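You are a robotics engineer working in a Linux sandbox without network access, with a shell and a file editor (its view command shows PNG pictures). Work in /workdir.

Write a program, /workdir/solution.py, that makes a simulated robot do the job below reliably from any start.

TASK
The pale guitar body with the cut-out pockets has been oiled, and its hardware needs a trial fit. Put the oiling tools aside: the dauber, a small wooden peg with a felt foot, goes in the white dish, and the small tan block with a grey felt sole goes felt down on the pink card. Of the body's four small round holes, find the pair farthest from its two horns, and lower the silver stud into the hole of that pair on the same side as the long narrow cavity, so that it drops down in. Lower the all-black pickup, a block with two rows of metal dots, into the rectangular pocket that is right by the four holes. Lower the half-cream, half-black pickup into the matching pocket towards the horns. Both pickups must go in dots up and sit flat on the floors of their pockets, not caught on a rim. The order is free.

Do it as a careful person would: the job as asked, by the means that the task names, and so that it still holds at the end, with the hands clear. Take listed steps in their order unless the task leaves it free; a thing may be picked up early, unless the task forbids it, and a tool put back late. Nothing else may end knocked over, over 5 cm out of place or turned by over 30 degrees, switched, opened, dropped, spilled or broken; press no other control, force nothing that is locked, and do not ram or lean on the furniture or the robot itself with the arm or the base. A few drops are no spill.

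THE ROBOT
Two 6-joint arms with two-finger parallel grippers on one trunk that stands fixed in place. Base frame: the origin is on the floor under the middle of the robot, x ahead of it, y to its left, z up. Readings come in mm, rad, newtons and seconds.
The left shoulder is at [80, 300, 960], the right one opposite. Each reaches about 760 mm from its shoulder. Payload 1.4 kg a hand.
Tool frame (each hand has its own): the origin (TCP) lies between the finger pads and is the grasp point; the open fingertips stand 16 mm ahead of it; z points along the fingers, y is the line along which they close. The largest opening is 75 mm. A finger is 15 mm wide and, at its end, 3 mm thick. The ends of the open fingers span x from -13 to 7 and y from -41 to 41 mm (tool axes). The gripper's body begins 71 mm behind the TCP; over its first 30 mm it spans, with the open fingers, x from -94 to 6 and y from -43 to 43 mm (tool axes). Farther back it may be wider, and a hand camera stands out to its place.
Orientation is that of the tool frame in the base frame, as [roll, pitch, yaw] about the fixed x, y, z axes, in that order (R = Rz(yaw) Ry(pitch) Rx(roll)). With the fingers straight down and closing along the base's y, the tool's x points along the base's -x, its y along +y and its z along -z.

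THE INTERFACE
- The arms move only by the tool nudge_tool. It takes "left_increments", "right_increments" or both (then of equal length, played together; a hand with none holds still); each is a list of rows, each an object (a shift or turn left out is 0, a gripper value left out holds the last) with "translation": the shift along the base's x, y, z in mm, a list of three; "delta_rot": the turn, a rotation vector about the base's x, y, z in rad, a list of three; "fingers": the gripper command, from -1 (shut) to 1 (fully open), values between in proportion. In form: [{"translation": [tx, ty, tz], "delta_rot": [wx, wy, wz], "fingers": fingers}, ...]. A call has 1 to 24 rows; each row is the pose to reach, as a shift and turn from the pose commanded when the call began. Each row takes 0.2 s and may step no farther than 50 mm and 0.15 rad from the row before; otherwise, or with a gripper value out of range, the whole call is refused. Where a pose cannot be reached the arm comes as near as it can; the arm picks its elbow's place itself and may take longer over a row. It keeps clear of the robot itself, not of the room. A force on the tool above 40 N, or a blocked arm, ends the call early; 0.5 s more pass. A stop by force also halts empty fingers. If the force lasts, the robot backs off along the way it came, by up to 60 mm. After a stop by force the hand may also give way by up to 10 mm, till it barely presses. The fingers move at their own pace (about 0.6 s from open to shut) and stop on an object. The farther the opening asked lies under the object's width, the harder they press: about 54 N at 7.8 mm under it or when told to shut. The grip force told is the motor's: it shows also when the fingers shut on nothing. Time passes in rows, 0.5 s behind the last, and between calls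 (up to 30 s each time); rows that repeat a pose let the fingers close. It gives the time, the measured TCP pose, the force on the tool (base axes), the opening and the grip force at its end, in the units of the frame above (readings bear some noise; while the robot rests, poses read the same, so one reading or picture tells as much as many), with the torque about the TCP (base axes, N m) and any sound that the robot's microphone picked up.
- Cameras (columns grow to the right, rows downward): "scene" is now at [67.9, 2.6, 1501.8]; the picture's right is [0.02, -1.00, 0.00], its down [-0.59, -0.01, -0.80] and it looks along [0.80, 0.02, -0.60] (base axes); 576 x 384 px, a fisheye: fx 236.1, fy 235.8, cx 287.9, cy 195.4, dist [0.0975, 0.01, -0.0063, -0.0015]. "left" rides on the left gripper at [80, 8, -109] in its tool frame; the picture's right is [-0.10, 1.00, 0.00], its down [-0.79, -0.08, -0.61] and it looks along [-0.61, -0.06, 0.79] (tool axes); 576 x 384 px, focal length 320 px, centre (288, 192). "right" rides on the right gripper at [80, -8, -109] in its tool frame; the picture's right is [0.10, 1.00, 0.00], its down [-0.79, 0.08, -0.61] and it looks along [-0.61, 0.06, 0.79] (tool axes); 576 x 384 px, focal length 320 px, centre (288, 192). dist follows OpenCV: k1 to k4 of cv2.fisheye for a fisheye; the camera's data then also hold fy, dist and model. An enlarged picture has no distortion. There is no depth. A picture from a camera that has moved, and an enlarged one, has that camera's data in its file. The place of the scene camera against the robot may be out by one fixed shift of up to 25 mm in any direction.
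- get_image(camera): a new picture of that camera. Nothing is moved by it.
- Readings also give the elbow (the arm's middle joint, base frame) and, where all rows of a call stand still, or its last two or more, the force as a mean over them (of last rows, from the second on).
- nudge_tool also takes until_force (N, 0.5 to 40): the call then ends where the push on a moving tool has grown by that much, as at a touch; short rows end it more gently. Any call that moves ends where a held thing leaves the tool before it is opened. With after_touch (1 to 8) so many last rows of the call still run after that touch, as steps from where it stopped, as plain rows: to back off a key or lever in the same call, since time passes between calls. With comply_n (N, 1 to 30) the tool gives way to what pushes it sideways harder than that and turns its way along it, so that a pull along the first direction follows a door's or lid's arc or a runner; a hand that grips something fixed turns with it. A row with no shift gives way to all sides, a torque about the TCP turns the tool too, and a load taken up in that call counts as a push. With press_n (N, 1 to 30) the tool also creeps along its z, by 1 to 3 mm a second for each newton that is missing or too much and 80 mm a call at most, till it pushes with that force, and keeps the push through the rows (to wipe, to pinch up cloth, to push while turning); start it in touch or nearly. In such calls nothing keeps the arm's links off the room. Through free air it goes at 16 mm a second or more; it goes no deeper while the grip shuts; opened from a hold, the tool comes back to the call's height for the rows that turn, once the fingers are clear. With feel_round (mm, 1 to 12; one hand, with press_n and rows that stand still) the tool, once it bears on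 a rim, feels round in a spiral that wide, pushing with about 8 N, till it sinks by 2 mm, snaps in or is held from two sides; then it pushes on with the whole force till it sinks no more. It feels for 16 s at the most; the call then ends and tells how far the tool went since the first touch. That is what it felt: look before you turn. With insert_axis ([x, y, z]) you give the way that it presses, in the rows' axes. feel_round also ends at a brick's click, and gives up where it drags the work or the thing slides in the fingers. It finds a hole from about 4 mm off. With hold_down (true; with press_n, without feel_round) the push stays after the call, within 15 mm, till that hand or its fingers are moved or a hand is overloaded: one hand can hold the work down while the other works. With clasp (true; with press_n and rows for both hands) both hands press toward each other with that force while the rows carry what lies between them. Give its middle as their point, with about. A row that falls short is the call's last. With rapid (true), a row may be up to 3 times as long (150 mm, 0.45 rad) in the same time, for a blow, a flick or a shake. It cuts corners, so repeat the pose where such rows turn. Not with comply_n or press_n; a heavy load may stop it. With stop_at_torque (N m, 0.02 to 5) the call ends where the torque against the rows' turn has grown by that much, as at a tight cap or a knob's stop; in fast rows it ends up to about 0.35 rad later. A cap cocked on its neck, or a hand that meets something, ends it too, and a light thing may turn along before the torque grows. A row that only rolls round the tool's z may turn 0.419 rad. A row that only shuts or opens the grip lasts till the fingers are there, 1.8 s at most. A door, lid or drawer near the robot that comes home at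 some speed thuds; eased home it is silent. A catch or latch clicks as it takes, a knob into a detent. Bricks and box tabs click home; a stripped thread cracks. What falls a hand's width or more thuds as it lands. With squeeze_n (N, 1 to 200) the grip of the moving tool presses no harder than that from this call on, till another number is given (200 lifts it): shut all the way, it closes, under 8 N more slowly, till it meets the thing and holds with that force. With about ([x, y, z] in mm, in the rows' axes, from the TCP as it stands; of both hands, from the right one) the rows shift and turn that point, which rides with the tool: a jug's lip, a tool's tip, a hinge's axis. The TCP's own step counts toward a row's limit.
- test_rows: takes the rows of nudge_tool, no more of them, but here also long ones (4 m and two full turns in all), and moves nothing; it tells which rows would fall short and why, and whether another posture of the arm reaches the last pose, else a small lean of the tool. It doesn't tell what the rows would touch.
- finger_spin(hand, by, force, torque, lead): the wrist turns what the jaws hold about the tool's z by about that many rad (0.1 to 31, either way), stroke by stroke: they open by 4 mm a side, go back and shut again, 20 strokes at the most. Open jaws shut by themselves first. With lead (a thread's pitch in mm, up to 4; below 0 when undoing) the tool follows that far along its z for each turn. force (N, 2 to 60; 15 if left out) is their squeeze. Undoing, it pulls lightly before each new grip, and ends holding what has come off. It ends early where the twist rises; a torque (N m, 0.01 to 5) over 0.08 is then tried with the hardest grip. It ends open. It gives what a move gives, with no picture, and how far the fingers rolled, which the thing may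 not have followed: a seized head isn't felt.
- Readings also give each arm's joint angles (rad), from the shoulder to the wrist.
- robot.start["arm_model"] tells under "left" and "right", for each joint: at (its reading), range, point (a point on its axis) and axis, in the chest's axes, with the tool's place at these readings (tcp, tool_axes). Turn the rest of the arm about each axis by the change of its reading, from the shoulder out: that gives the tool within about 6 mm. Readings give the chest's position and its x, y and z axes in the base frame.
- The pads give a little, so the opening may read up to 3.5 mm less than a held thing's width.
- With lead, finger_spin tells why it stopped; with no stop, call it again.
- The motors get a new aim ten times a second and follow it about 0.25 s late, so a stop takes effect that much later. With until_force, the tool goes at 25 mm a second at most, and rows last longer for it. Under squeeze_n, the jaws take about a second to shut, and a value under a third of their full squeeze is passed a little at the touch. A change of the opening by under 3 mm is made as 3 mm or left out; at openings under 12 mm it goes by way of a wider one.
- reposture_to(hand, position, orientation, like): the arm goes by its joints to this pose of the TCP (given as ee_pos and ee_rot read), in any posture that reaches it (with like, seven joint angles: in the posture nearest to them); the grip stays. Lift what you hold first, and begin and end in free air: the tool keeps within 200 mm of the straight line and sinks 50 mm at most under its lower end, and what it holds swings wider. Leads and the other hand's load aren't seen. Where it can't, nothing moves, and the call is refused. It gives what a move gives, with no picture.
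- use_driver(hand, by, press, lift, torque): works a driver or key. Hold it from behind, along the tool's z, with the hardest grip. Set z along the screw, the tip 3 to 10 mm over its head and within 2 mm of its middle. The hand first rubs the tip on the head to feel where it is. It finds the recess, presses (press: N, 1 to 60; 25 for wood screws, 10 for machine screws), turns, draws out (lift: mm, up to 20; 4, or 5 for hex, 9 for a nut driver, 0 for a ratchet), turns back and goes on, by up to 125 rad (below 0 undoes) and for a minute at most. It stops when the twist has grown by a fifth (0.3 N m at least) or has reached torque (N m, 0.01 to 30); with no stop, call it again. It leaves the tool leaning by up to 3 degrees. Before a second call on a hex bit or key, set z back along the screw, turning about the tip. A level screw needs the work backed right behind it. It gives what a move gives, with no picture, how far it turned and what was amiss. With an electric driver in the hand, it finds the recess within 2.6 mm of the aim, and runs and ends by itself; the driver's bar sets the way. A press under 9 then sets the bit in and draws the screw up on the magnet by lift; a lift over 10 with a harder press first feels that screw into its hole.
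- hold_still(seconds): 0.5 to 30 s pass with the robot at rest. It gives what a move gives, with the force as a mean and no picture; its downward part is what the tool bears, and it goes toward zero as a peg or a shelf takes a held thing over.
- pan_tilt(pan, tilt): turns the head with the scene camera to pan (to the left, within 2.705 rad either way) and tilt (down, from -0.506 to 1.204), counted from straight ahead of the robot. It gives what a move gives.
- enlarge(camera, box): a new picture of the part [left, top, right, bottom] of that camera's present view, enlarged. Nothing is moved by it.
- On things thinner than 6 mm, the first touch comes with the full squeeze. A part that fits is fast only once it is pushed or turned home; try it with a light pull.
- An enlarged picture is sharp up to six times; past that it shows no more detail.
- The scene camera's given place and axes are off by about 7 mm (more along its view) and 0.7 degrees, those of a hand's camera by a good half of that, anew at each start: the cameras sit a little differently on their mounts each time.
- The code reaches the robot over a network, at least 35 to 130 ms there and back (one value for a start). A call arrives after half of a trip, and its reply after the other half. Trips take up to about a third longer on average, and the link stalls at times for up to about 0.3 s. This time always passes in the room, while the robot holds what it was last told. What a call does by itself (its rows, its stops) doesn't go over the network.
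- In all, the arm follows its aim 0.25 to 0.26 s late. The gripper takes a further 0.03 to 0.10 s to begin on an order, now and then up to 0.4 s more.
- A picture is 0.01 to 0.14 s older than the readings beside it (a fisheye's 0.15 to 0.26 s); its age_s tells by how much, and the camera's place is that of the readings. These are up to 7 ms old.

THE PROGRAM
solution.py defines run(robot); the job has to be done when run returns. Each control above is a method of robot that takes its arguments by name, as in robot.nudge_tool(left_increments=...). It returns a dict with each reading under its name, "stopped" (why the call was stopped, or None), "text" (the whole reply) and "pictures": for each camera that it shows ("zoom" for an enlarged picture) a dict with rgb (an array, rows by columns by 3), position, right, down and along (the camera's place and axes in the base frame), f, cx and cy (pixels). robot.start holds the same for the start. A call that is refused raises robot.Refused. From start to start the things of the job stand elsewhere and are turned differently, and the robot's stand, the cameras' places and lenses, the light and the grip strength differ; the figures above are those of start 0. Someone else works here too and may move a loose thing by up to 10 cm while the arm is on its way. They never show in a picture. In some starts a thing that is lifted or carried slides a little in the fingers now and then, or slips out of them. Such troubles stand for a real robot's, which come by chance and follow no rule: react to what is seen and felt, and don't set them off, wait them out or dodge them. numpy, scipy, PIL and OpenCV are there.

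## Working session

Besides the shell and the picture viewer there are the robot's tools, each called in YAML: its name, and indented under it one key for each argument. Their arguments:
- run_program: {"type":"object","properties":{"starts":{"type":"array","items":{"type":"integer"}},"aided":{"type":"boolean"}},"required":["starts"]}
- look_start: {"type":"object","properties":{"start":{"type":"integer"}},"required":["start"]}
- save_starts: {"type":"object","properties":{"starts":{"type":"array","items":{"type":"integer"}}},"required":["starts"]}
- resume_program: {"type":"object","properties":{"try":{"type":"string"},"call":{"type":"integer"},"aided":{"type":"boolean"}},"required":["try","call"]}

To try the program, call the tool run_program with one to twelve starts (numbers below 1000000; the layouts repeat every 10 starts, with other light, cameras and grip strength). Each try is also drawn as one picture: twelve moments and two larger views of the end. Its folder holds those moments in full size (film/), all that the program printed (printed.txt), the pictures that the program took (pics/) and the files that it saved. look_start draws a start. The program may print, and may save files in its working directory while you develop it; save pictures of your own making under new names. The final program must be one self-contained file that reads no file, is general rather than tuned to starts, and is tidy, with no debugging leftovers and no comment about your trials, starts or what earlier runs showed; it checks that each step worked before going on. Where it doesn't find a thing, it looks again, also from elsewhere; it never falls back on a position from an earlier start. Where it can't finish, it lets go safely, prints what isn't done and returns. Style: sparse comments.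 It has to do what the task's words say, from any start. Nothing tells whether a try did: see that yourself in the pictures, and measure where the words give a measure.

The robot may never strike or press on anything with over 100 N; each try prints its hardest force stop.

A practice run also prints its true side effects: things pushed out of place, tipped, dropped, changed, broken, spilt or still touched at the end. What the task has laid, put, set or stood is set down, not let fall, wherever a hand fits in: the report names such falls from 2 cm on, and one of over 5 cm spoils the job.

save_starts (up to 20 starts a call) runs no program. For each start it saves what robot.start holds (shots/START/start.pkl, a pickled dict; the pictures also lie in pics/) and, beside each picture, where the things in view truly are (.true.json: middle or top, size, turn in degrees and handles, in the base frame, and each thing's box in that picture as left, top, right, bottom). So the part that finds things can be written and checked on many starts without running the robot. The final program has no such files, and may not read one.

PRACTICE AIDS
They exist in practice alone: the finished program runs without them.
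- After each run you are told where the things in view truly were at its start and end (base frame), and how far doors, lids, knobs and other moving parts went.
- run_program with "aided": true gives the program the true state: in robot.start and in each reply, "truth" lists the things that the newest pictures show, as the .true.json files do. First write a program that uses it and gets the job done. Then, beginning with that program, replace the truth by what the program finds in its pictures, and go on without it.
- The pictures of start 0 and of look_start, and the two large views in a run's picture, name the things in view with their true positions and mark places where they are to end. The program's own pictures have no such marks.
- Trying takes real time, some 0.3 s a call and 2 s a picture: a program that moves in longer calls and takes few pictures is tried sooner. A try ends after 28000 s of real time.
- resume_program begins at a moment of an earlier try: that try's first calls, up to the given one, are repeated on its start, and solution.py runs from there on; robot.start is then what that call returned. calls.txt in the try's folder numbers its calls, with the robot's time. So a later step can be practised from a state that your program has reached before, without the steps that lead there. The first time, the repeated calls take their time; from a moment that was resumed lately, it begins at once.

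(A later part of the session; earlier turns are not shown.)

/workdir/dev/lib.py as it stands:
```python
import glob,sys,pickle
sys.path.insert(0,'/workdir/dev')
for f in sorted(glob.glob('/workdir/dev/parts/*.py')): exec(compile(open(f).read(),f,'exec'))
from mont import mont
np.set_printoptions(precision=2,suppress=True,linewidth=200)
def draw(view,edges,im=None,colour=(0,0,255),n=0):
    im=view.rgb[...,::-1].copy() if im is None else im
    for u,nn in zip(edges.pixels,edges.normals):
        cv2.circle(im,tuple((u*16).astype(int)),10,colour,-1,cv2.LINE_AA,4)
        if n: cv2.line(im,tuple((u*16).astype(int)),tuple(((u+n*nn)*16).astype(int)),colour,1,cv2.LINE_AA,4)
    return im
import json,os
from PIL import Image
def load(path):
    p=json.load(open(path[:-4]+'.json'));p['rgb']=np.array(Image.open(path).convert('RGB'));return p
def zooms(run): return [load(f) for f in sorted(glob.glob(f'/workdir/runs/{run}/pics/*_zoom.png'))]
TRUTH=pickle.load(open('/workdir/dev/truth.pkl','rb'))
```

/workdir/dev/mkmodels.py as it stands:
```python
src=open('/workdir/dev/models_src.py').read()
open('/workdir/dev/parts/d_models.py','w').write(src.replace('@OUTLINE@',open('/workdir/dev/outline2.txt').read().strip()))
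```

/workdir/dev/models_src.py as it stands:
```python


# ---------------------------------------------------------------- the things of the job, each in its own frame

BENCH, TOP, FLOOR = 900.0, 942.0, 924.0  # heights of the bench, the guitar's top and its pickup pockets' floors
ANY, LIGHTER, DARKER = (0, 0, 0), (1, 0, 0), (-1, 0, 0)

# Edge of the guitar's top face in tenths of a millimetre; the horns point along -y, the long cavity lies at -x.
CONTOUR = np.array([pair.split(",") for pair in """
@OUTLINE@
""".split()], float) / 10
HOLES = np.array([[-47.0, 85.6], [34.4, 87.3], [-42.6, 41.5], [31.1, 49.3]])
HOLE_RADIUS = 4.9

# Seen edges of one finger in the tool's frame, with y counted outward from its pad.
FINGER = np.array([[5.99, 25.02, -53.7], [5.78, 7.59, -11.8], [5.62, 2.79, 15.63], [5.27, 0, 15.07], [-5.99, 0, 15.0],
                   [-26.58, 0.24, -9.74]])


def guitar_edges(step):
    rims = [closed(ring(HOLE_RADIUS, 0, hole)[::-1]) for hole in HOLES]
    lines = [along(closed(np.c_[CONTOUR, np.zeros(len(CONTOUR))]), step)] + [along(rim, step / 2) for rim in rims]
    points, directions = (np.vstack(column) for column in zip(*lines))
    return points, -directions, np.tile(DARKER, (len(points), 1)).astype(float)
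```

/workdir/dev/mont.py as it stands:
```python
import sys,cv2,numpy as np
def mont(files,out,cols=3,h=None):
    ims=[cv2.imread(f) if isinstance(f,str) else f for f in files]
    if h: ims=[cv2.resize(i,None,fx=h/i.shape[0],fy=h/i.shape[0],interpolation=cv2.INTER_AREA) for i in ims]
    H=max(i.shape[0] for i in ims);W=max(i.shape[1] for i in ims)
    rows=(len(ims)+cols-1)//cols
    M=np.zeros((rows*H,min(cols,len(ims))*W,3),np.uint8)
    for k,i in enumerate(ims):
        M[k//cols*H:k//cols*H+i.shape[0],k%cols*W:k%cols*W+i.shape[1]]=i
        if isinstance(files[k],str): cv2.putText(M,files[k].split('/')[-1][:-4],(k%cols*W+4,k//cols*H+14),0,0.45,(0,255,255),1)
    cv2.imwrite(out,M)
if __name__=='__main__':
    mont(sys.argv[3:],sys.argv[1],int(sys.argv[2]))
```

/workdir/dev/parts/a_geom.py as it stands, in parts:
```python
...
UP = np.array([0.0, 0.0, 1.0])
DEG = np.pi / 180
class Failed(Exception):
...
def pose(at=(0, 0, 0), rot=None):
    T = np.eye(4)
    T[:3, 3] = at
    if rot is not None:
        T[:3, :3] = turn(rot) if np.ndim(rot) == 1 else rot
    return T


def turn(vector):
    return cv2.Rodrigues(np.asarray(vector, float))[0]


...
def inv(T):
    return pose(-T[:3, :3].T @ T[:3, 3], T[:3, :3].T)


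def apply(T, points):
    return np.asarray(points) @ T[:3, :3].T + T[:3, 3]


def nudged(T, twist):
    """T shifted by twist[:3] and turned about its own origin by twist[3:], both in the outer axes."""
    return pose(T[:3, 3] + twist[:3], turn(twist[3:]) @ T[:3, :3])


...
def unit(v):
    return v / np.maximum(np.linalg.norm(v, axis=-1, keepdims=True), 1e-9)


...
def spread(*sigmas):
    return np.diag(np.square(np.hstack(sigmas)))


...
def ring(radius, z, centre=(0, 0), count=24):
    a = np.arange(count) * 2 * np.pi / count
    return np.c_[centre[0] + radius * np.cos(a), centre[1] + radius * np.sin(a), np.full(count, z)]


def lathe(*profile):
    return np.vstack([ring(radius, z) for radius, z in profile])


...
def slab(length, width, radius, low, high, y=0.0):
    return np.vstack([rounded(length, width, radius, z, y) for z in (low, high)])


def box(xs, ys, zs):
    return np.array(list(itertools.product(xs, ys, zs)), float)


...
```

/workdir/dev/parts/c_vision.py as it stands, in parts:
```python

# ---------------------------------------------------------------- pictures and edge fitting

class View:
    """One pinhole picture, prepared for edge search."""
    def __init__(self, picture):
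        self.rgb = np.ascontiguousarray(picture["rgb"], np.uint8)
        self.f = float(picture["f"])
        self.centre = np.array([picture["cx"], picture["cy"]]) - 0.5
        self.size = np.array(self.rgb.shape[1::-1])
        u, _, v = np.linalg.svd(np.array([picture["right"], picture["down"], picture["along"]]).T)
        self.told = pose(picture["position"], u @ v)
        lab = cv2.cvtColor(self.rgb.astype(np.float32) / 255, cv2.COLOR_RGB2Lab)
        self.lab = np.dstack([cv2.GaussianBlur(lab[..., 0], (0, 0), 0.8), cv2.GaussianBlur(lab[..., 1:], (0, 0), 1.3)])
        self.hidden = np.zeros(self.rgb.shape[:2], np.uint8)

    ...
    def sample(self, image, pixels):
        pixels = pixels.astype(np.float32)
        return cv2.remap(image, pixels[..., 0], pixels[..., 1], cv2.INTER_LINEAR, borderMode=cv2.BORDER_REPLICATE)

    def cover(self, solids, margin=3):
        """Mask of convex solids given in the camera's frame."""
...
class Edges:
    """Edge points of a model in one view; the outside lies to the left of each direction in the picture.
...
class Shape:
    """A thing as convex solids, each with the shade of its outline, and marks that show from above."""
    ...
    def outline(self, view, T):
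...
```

```bash
cd /workdir/dev; cat >> models_src.py <<'E'


GUITAR_EDGES = guitar_edges(3.0)
BRIDGE_POCKET = pose((-4.8, 1.6, FLOOR - TOP), 1.0 * DEG * UP)
NECK_POCKET = pose((-3.3, -97.3, FLOOR - TOP), 0.7 * DEG * UP)
STUD_HOLE = pose((*HOLES[0], 916 - TOP))


def guitar_relief():
    """Heights over the guitar's own frame, a millimetre to the cell, with its origin at cell (250, 250)."""
    top = cv2.fillPoly(np.zeros((500, 500), np.uint8), [(CONTOUR[:, ::-1] + 250).round().astype(np.int32)], 1)
    body = cv2.morphologyEx(top, cv2.MORPH_CLOSE, cv2.getStructuringElement(cv2.MORPH_ELLIPSE, (61, 61)))
    relief = np.where(body, 911.0, BENCH)
    relief[208:284, 230:274] = relief[210:285, 131:174] = FLOOR
    relief[219:274, 72:162] = 911.0
    return np.where(top, TOP, relief).astype(np.float32)


RELIEF = guitar_relief()

# Tints against the bench's colour (logarithms of green, red over green, blue over green) and their spreads.
TINTS = {"orange": ((-0.6, 0.21, -0.46), (0.5, 0.09, 0.11)), "tan": ((-0.05, 0.08, -0.22), (0.25, 0.05, 0.07)),
         "white": ((-0.15, -0.09, 0.06), (0.25, 0.035, 0.035)), "pink": ((-0.08, 0.2, 0.24), (0.4, 0.12, 0.08)),
         "black": ((-1.0, -0.11, 0.11), (0.6, 0.05, 0.05)), "cream": ((0.2, -0.08, -0.04), (0.25, 0.07, 0.045)),
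         "chrome": ((-0.5, -0.09, 0.06), (0.7, 0.045, 0.045)), "steel": ((-0.5, -0.01, -0.01), (0.22, 0.06, 0.06))}
WOOD = (0.3, -0.3, -0.9)


class Thing:
    """period: the turn about its upright after which it looks the same (0 if round). probes: (points, tint, weight).

    grips: (heading in its own frame, width), taken at grip_height.
    """

    def __init__(self, name, shape, probes, period, foot, grips=(), grip_height=0.0):
        self.name, self.shape, self.probes, self.period, self.foot = name, shape, probes, period, foot
        self.grips, self.grip_height = grips, grip_height
        self.T = None


def pickup(name, half):
    dots = [(ring(2.4, 18.4, (9.93 * i, y), 10), ANY) for i in np.arange(6) - 2.5 for y in (-8.65, 8.65)]
    bobbins = [(slab(65.7, 16.7, 8.35, 15.8, 18.4, y), shade)
               for y, shade in ((-8.7, LIGHTER), (8.7, LIGHTER if half == "black" else ANY))]
    rows = [box((-27, -10, 10, 27), (4 * side, 13 * side), [18.4]) for side in (-1, 1)]
    probes = [(rows[0], "black", 0.5), (rows[1], half, 0.5), (box((-43, 0, 43), (-27, 27), [18.4]), "black", -0.5)]
    return Thing(name, Shape([(slab(66, 33.5, 6.8, 1.6, 15.8), LIGHTER)] + bobbins, dots), probes,
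                 np.pi if half == "black" else 2 * np.pi, 12, ((0, 34), (np.pi / 2, 66)), 19.5)


def make_things():
    stud = Shape([(lathe((3.9, 0), (4.55, 1), (4.55, 24.9)), ANY), (lathe((3.2, 24.9), (3.2, 31.8)), ANY),
                  (lathe((6.45, 31.8), (6.45, 34.6), (3.7, 36.5)), ANY)])
    dauber = Shape([(lathe((13, 0), (13, 10)), ANY), (lathe((13, 10), (13, 17.7), (11.4, 20.5), (7.7, 25.7)), WOOD),
                    (lathe((7, 25.7), (8.95, 59.8), (5.2, 63.8)), WOOD)])
    block = Shape([(slab(60, 40, 1.5, 0, 6), ANY),
                   (np.vstack([slab(52.5, 31.5, 0.5, 6, 32), slab(59.2, 38.2, 3.2, 10, 28)]), WOOD)])
    dish = Shape([(lathe((26.4, 0), (36.8, 33), (36.8, 36.3)), ANY)], [(ring(34.2, 36.3), ANY)])
    card = Shape([(slab(127, 76, 0.5, 0.5, 1.8), (0, -0.8, 0.6))])
    return (
        Thing("dauber", dauber, [(box([0], [0], (22, 32, 42, 52, 62)), "orange", 1),
                                 (box([0], (-18, 18), (40, 60)), "orange", -1)], 0, 9, ((0, 17.5),), 53),
        Thing("felt block", block, [(box((-22, 0, 22), (-12, 12), [32]), "tan", 1),
                                    (np.vstack([box((-38, 38), (-12, 12), [32]), box([0], (-28, 28), [32])]), "tan", -1)],
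              np.pi, 12, ((0, 39), (np.pi / 2, 59)), 23),
        pickup("cream and black pickup", "cream"),
        pickup("black pickup", "black"),
        Thing("stud", stud, [(box([0], [0], (4, 9, 14, 19)), "steel", 0.5), (ring(3, 36, count=4), "chrome", 0.5),
                             (box([0], (-10, 10), (10, 20)), "steel", -0.4), (ring(11, 36, count=6), "chrome", -0.5)],
              0, 3, ((0, 13),), 33.2),
        Thing("white dish", dish, [(np.vstack([ring(12, 36, count=4), ring(27, 36, count=8)]), "white", 1),
                                   (ring(50, 36, count=8), "white", -1)], 0, 12),
        Thing("pink card", card, [(box((-55, 0, 55), (-30, 30), [2]), "pink", 1),
                                  (box((-75, 0, 75), (-50, 50), [2]), "pink", -1)], np.pi, 12))
E
python3 mkmodels.py
cat > parts/f_world.py <<'E'


# ---------------------------------------------------------------- what stands where

class World:
    """The bench as the head camera and the hand cameras see it."""

    CORNER, CELLS = np.array([320.0, -740.0]), (300, 740)  # the mapped area, 2 mm to the cell

    def __init__(self, robot):
        self.robot = robot
        self.things = make_things()
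        self.guitar = self.lens = self.plan = None
        self.eye_error = np.eye(4)
        cells = np.indices(self.CELLS).transpose(1, 2, 0)
        self.grid = np.dstack([self.CORNER + 2.0 * cells, np.full(self.CELLS, BENCH)])

    def ground(self, points):
        cell = np.clip(apply(inv(self.guitar), points)[..., :2] + 250.5, 0, 499).astype(int)
        return RELIEF[cell[..., 0], cell[..., 1]]

    def heights(self, margin, but=None):
        """Height map of the guitar and the known things, widened by the margin."""
        heights = self.ground(self.grid)
        for thing in self.things:
            if thing.T is not None and thing is not but:
                points = apply(thing.T, thing.shape.points)
                corners = ((points[:, :2] - self.CORNER)[:, ::-1] / 2).round().astype(np.int32)
                patch = cv2.fillConvexPoly(np.zeros_like(heights), cv2.convexHull(corners), points[:, 2].max())
                heights = np.maximum(heights, patch)
        return widened(heights, margin / 2)

    def cell(self, points):
        cell = np.clip((points[..., :2] - self.CORNER) / 2 + 0.5, 0, np.array(self.CELLS) - 1).astype(int)
        return cell[..., 0], cell[..., 1]

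    def clearance(self, heights, points):
        return (points[..., 2] - heights[self.cell(points)]).min()

    def support(self, thing, T):
        return self.ground(ring(thing.foot, 0, T[:2, 3], 12)).max()

    def guitar_model(self, view, T):
        tall = [apply(thing.T, thing.shape.points) for thing in self.things if thing.T is not None]
        hidden = view.cover([apply(T @ inv(self.guitar), points) for points in tall if points[:, 2].max() > TOP + 3])
        return Edges(view, T, *GUITAR_EDGES, hidden)

    def model(self, thing, near):
        """A thing's edges, less those that the guitar or other things hide while it stands near that pose."""
        def edges(view, T):
            points, directions, shades = thing.shape.outline(view, T)
            camera = T @ inv(near)
            eye, at = inv(camera)[:3, 3], apply(near, points)
            rays = at[:, None] + unit(eye - at)[:, None] * np.arange(5.0, 120, 4)[:, None]
            seen = (self.ground(rays) < rays[..., 2] + 1).all(1)
            distance = np.linalg.norm((near[:3, 3] - eye)[:2])
            before = [apply(camera @ other.T, other.shape.points) for other in self.things
                      if other.T is not None and other is not thing and other.grips
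                      and (np.linalg.norm((other.T[:3, 3] - eye)[:2]) < distance - 15 or other.T[2, 3] > near[2, 3] + 1)]
            return Edges(view, T, points[seen], directions[seen], shades[seen], view.cover(before))
        return edges

    # ---- head camera

    def aim_head(self, pan=0.0, tilt=0.8):
        self.robot.pan_tilt(pan=pan, tilt=tilt)
        self.lens = self.robot.get_image(camera="scene")["pictures"]["scene"]

    def head_view(self, centre, reach):
        """Enlarged picture of the head camera round a point."""
        lens = self.lens
        eye = View(lens).told @ self.eye_error
        seen = apply(inv(eye), centre)
        K = np.array([[lens["f"], 0, lens["cx"]], [0, lens["fy"], lens["cy"]], [0, 0, 1]])
        middle = cv2.fisheye.distortPoints((seen[:2] / seen[2]).reshape(1, 1, 2), K, np.array(lens["dist"]))[0, 0]
        half = max(1.05 * lens["f"] * reach / np.linalg.norm(seen), 36)
        middle = np.clip(middle, half, np.array(lens["rgb"].shape[1::-1]) - half)
        reply = self.robot.enlarge(camera="scene", box=[int(v) for v in np.r_[middle - half, middle + half]])
        return View(reply["pictures"]["zoom"])

    def take_tiles(self):
        return [self.head_view(np.array([580.0, y, BENCH]), 270) for y in (-150, 150, -480, 480)]

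    def plan_view(self, tiles):
        """The tiles joined into one picture that looks straight down, a millimetre of bench to the pixel."""
        eye = tiles[0].told @ self.eye_error
        rows, columns = np.indices((2 * self.CELLS[0] + 60, 2 * self.CELLS[1]))
        points = np.dstack([self.CORNER[0] + rows, self.CORNER[1] + columns, np.full(rows.shape, BENCH)])
        seen = apply(inv(eye), points)
        total, weights = 0, 1e-6
        for tile in tiles:
            pixels = tile.pixels(seen)
            weight = np.clip(np.minimum(pixels, tile.size - 1 - pixels).min(-1), 0, None)[..., None] ** 4
            total, weights = total + weight * tile.sample(tile.rgb, pixels), weights + weight
        cy, cx = eye[:2, 3] - self.CORNER + 0.5
        view = View({"rgb": total / weights + 0.5, "f": eye[2, 3] - BENCH, "cx": cx, "cy": cy, "position": eye[:3, 3],
                     "right": [0, 1, 0], "down": [1, 0, 0], "along": [0, 0, -1]})
        logs = np.log(cv2.GaussianBlur(view.rgb.astype(np.float32), (0, 0), 0.8) + 8)
        tint = np.dstack([logs[..., 1], logs[..., 0] - logs[..., 1], logs[..., 2] - logs[..., 1]])
        view.tint = tint - np.median(tint[140:420:4, 140:-140:4], (0, 1))
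        return view

    def match_guitar(self, plan):
        """Rough pose of the guitar, from sliding and turning its outline over the plan view."""
        cells = self.grid[::2, ::2] + [0, 0, TOP - BENCH]
        light = plan.sample(cv2.GaussianBlur(plan.tint[..., 0], (0, 0), 4), plan.pixels(apply(inv(plan.told), cells)))
        slope = np.dstack(np.gradient(light))
        slope = cv2.GaussianBlur(slope / (np.linalg.norm(slope, axis=2, keepdims=True) + 0.03), (0, 0), 1.2)
        slope = np.pad(slope, ((60, 60), (60, 60), (0, 0)))
        matches = []
        for yaw in np.arange(0, 360, 4) * DEG:
            points, directions = (part @ turn(yaw * UP).T for part in GUITAR_EDGES[:2])
            pattern = np.zeros((121, 121, 2), np.float32)
            np.add.at(pattern, tuple((points[:, :2].T / 4 + 60.5).astype(int)), np.cross(directions, UP)[:, :2])
            merit = cv2.matchTemplate(slope, pattern, cv2.TM_CCORR)
            matches.append((merit.max(), pose(cells[np.unravel_index(merit.argmax(), merit.shape)], yaw * UP)))
        return max(matches, key=lambda match: match[0])[1]

    def survey(self):
        """Looks over the whole bench. The guitar, level and of known size, also corrects the camera's place."""
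        tiles = self.take_tiles()
        if self.guitar is None:
            self.guitar = self.match_guitar(self.plan_view(tiles))
            prior = spread([20] * 3, [0.7 * DEG] * 3, [3, 3, 0.01, 1e-5, 1e-5, 5 * DEG])
        else:
            prior = spread([0.3] * 3, [0.02 * DEG] * 3, [10, 10, 0.01, 1e-5, 1e-5, 3 * DEG])
        eye = tiles[0].told @ self.eye_error
        found = fit(tiles[:2], self.guitar_model, lambda x: inv(nudged(eye, x[:6])) @ nudged(self.guitar, x[6:]), prior,
                    [14, 14, 10, 10, 8, 6, 4, 3, 2])
        if found.share < 0.7:
            self.guitar = None
            raise Failed("the guitar body is not to be seen")
        self.eye_error = inv(tiles[0].told) @ nudged(eye, found.x[:6])
        self.guitar = nudged(self.guitar, found.x[6:])
        self.plan = self.plan_view(tiles)

    def candidates(self, thing, count):
        """Poses at which the plan view has the thing's colours, the likeliest first."""
        plan, step = self.plan, 1 if thing.foot < 10 else 2
        likeness = {tint: np.exp(-0.5 * (((plan.tint - np.float32(TINTS[tint][0])) / np.float32(TINTS[tint][1])) ** 2).sum(2))
                    for _, tint, _ in thing.probes}
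        spots = np.dstack([self.grid[..., :2], widened(self.ground(self.grid), thing.foot / 2)])[::step, ::step]
        seen = apply(inv(plan.told), spots).astype(np.float32)
        turns = [turn(yaw * UP) for yaw in np.arange(0, max(thing.period, DEG), 15 * DEG)]
        merit = np.zeros((len(turns), *spots.shape[:2]), np.float32)
        for (k, R), (points, tint, weight) in itertools.product(enumerate(turns), thing.probes):
            for offset in np.float32(points @ R.T @ plan.told[:3, :3]):
                merit[k] += weight / len(points) * plan.sample(likeness[tint], plan.pixels(seen + offset))
        best, found = merit.max(0), []
        for _ in range(count):
            at = np.unravel_index(best.argmax(), best.shape)
            found.append((best[at], pose(spots[at], turns[merit[(slice(None), *at)].argmax()])))
            best[np.linalg.norm(spots[..., :2] - spots[at][:2], axis=2) < 20] = -1
        return found

    def refine(self, thing, T, view, eye, reach=6):
        """The thing's pose on its support near T, and the share of its edges that the view shows there."""
        scale = view.f / np.linalg.norm(T[:3, 3] - eye[:3, 3])
        prior = spread([reach, reach, 0.1], [1e-4, 1e-4, 8 * DEG if thing.period else 1e-4])
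        found = fit([view], self.model(thing, T), lambda x: inv(eye) @ nudged(T, x), prior, [6, 6, 4, 4, 3, 2],
                    (int(reach * scale) + 2, 2))
        return nudged(T, found.x), found.share * (found.hits > 12)

    def inspect(self, thing, T):
        view = self.head_view(T[:3, 3], 90)
        return self.refine(thing, T, view, view.told @ self.eye_error)

    def search(self, thing):
        thing.T = None
        rated = []
        for merit, T in self.candidates(thing, 5):
            T, share = self.refine(thing, T, self.plan, self.plan.told)
            if merit > 0.2 and share > 0.4:
                rated.append((merit + 2 * share, T))
        for _, T in sorted(rated, key=lambda entry: -entry[0])[:2]:
            T, share = self.inspect(thing, T)
            if share > 0.6:
                thing.T = T
                return True
        return False
E
python3 - <<'E'
s=open('parts/a_geom.py').read()
s+='''

def widened(image, radius):
    size = 2 * int(round(radius)) + 1
    return cv2.dilate(image, cv2.getStructuringElement(cv2.MORPH_ELLIPSE, (size, size)))
'''
open('parts/a_geom.py','w').write(s)
E
cat > t5.py <<'E'
from lib import *
import time
NAMES=['felt oil dauber','felt waxing block','cream striped pickup','black pickup','bridge stud','white oil dish','build card']
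for s in map(int,sys.argv[1:]):
    V=[View(p) for p in zooms(f'009_start{s}')];w=World(None);w.take_tiles=lambda:[V[1],V[2],V[0],V[3]]
    t=time.time();w.survey();tr=TRUTH[s%10];g=np.array(tr['guitar body']['centre']);W=w.guitar@pose((0,.9,-TOP),UP*-0.68*DEG)@pose((-g[0],-g[1],0))
    print(s,round(time.time()-t,1))
    for th,n in zip(w.things,NAMES):
        t=time.time();c=w.candidates(th,4);o=''
        for m,T in c:
            T,sh=w.refine(th,T,w.plan,w.plan.told);d=(inv(W)@T)[:3,3]-[*tr[n]['centre'][:2],tr[n]['foot_top_z'][0]]
            o+=' | %.2f %.2f %s'%(m,sh,np.round(d,1) if np.abs(d).max()<15 else 'x')
        print('  ',th.name[:7].ljust(7),o,round(time.time()-t,1))
E
python3 t5.py 20 21 22 23 24 > /tmp/a.txt 2>&1 & python3 t5.py 25 26 27 28 29 > /tmp/b.txt 2>&1; wait; cat /tmp/a.txt; head -16 /tmp/b.txt
```

```text
20 3.0
   dauber   | 0.92 0.69 x | 0.87 0.84 [-1.1 -0.1  0. ] | 0.83 0.33 x | 0.53 0.32 x 0.4
   felt bl  | 0.97 0.84 [ 0.9  0.1 -0. ] | 0.60 0.27 x | 0.59 0.48 x | 0.59 0.42 x 0.7
   cream a  | 0.83 0.86 [-0.2 -0.4  0. ] | 0.64 0.52 x | 0.52 0.58 x | 0.45 0.43 x 1.8
   black p  | 0.88 0.18 x | 0.85 0.20 x | 0.77 0.12 x | 0.75 0.11 x 1.2
   stud     | 0.76 0.97 [-0.4 -0.6  0. ] | 0.49 0.50 x | 0.49 0.35 x | 0.47 0.43 x 0.6
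   white d  | 0.94 0.92 [-0.6 -0.4  0. ] | 0.59 0.26 [-13.3   2.5   0. ] | 0.54 0.21 [  2.8 -12.9  -0. ] | 0.48 0.18 [-13.4  14.2   0. ] 0.3
   pink ca  | 0.82 1.00 [ 0.3  0.  -0. ] | 0.58 0.46 x | 0.57 0.47 x | 0.57 0.36 x 0.7
21 2.8
   dauber   | 0.93 0.89 [-0.9 -0.1  0. ] | 0.90 0.33 x | 0.70 0.70 [ 1.3 -0.7 -0. ] | 0.67 0.32 x 0.4
   felt bl  | 0.94 0.89 [0.7 0.2 0. ] | 0.61 0.44 x | 0.61 0.27 [ 6.1 13.4 -0. ] | 0.59 0.23 x 0.7
   cream a  | 0.84 0.87 [-0.1 -0.4  0. ] | 0.64 0.52 x | 0.63 0.43 x | 0.49 0.26 x 1.9
   black p  | 0.84 0.94 [-0.3 -0.2 -0. ] | 0.79 0.15 x | 0.78 0.16 x | 0.72 0.00 x 1.1
   stud     | 0.77 1.00 [-0.5 -0.4 -0. ] | 0.48 0.43 x | 0.46 0.39 x | 0.45 0.45 x 0.5
   white d  | 0.91 0.93 [-0.4 -0.7  0. ] | 0.62 0.50 [ 2.  -2.5 -0. ] | 0.56 0.23 [4.7 6.6 0. ] | 0.43 0.21 [-10.8 -13.3  -0. ] 0.3
   pink ca  | 0.74 0.99 [-0.1  0.2  0. ] | 0.54 0.43 x | 0.53 0.51 x | 0.52 0.53 x 0.7
22 2.4
   dauber   | 0.90 0.84 [-1.  -0.1  0. ] | 0.81 0.30 x | 0.71 0.30 x | 0.66 0.72 [ 1.7 -1.  -0. ] 0.2
   felt bl  | 0.92 0.85 [ 0.9  0.2 -0. ] | 0.74 0.40 x | 0.64 0.32 x | 0.61 0.24 x 0.4
   cream a  | 0.43 0.86 [-0.1 -0.5  0. ] | 0.41 0.52 x | 0.40 0.12 x | 0.39 0.41 x 1.2
   black p  | 0.81 0.15 x | 0.79 0.16 x | 0.68 0.12 x | 0.66 0.00 x 0.6
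   stud     | 0.73 0.94 [-0.5 -0.4  0. ] | 0.52 0.37 x | 0.49 0.50 x | 0.47 0.38 x 0.4
   white d  | 0.86 0.96 [-0.4 -0.4  0. ] | 0.54 0.18 [-1.  13.2  0. ] | 0.48 0.20 x | 0.45 0.29 [-12.7   4.7   0. ] 0.3
   pink ca  | 0.79 1.00 [-0.3 -0.1  0. ] | 0.55 0.37 x | 0.52 0.53 x | 0.52 0.48 x 0.4
23 1.8
   dauber   | 0.92 0.80 x | 0.91 0.89 [-1. -0.  0.] | 0.69 0.86 [-0.7 -0.  -0. ] | 0.50 0.32 x 0.3
   felt bl  | 0.92 0.92 [ 1.   0.3 -0. ] | 0.62 0.47 x | 0.58 0.16 x | 0.58 0.27 [ 7.3 13.4 -0. ] 0.4
   cream a  | 0.78 0.86 [-0.1 -0.1  0. ] | 0.56 0.54 x | 0.56 0.50 x | 0.43 0.88 x 1.2
   black p  | 0.79 0.16 x | 0.75 0.00 x | 0.75 0.21 x | 0.73 0.00 x 0.6
   stud     | 0.75 0.94 [-0.5 -0.3  0. ] | 0.43 0.54 x | 0.41 0.46 x | 0.41 0.35 x 0.4
   white d  | 0.93 0.94 [-0.5 -0.2  0. ] | 0.54 0.36 [-12.1   6.    0. ] | 0.49 0.21 [ 12.4 -13.2   0. ] | 0.49 0.23 [ 9.3 12.8 -0. ] 0.3
   pink ca  | 0.82 1.00 [ 0.3  0.1 -0. ] | 0.58 0.44 x | 0.57 0.50 x | 0.57 0.56 x 0.6
24 2.0
   dauber   | 0.91 0.67 x | 0.88 0.95 [-0.5 -0.   0. ] | 0.87 0.76 x | 0.67 0.51 [11.6 -2.7  0. ] 0.3
   felt bl  | 0.93 0.82 [ 1.   0.2 -0. ] | 0.61 0.26 x | 0.60 0.56 x | 0.60 0.51 x 0.4
   cream a  | 0.83 0.87 [-0.1 -0.3  0. ] | 0.61 0.52 x | 0.60 0.50 x | 0.44 0.38 x 1.3
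   black p  | 0.81 0.18 x | 0.78 0.97 [ 0.1 -0.3 -0. ] | 0.77 0.13 x | 0.76 0.21 x 0.7
   stud     | 0.73 0.97 [-0.7 -0.4  0. ] | 0.44 0.47 x | 0.42 0.35 x | 0.42 0.42 x 0.4
   white d  | 0.91 0.58 [-2.3  0.2  0. ] | 0.62 0.32 [ 3.3 -7.5 -0. ] | 0.49 0.28 x | 0.47 0.16 x 0.2
   pink ca  | 0.79 1.00 [ 0.2  0.1 -0. ] | 0.57 0.50 x | 0.57 0.49 x | 0.57 0.39 x 0.5
25 2.7
   dauber   | 0.90 0.86 [-1.1 -0.   0. ] | 0.79 0.28 x | 0.70 0.32 x | 0.66 0.63 [ 1.8 -0.8 -0. ] 0.3
   felt bl  | 0.95 0.84 [ 1.1  0.1 -0. ] | 0.65 0.35 x | 0.62 0.37 x | 0.60 0.15 [-10.4   8.9   0. ] 0.6
   cream a  | 0.62 0.87 [-0.2 -0.3  0. ] | 0.47 0.48 x | 0.47 0.48 x | 0.45 0.14 x 1.6
   black p  | 0.84 0.12 x | 0.82 0.12 x | 0.74 0.00 x | 0.68 0.15 x 1.1
   stud     | 0.72 0.94 [-0.6 -0.4 -0. ] | 0.45 0.00 x | 0.44 0.47 x | 0.43 0.49 x 0.5
   white d  | 0.89 0.95 [-0.6 -0.4  0. ] | 0.58 0.22 [-4.3 12.9  0. ] | 0.47 0.24 x | 0.46 0.26 x 0.3
   pink ca  | 0.99 1.00 [-0.3  0.2 -0. ] | 0.66 0.36 x | 0.65 0.37 x | 0.65 0.52 x 0.6
26 2.8
   dauber   | 0.94 0.73 x | 0.87 0.94 [-1.3 -0.1  0. ] | 0.87 0.45 x | 0.53 0.35 x 0.4
   felt bl  | 0.95 0.68 [ 0.5 -0.2  0. ] | 0.62 0.26 x | 0.61 0.23 x | 0.59 0.32 x 0.8
   cream a  | 0.80 0.87 [-0.2 -0.4  0. ] | 0.59 0.54 x | 0.59 0.49 x | 0.51 0.38 x 1.9
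   black p  | 0.87 0.83 [-0.5 -0.3 -0. ] | 0.79 0.15 x | 0.78 0.12 x | 0.71 0.00 x 1.1
   stud     | 0.76 0.94 [-0.6 -0.6 -0. ] | 0.46 0.60 x | 0.46 0.49 x | 0.45 0.00 x 0.5
   white d  | 0.92 0.93 [-0.5 -0.4  0. ] | 0.62 0.23 [  1.4 -10.6   0. ] | 0.57 0.30 [-13.3   2.9   0. ] | 0.42 0.21 x 0.3
   pink ca  | 0.83 0.99 [ 0.4 -0.3 -0. ] | 0.59 0.37 x | 0.59 0.50 x | 0.59 0.52 x 0.7
```

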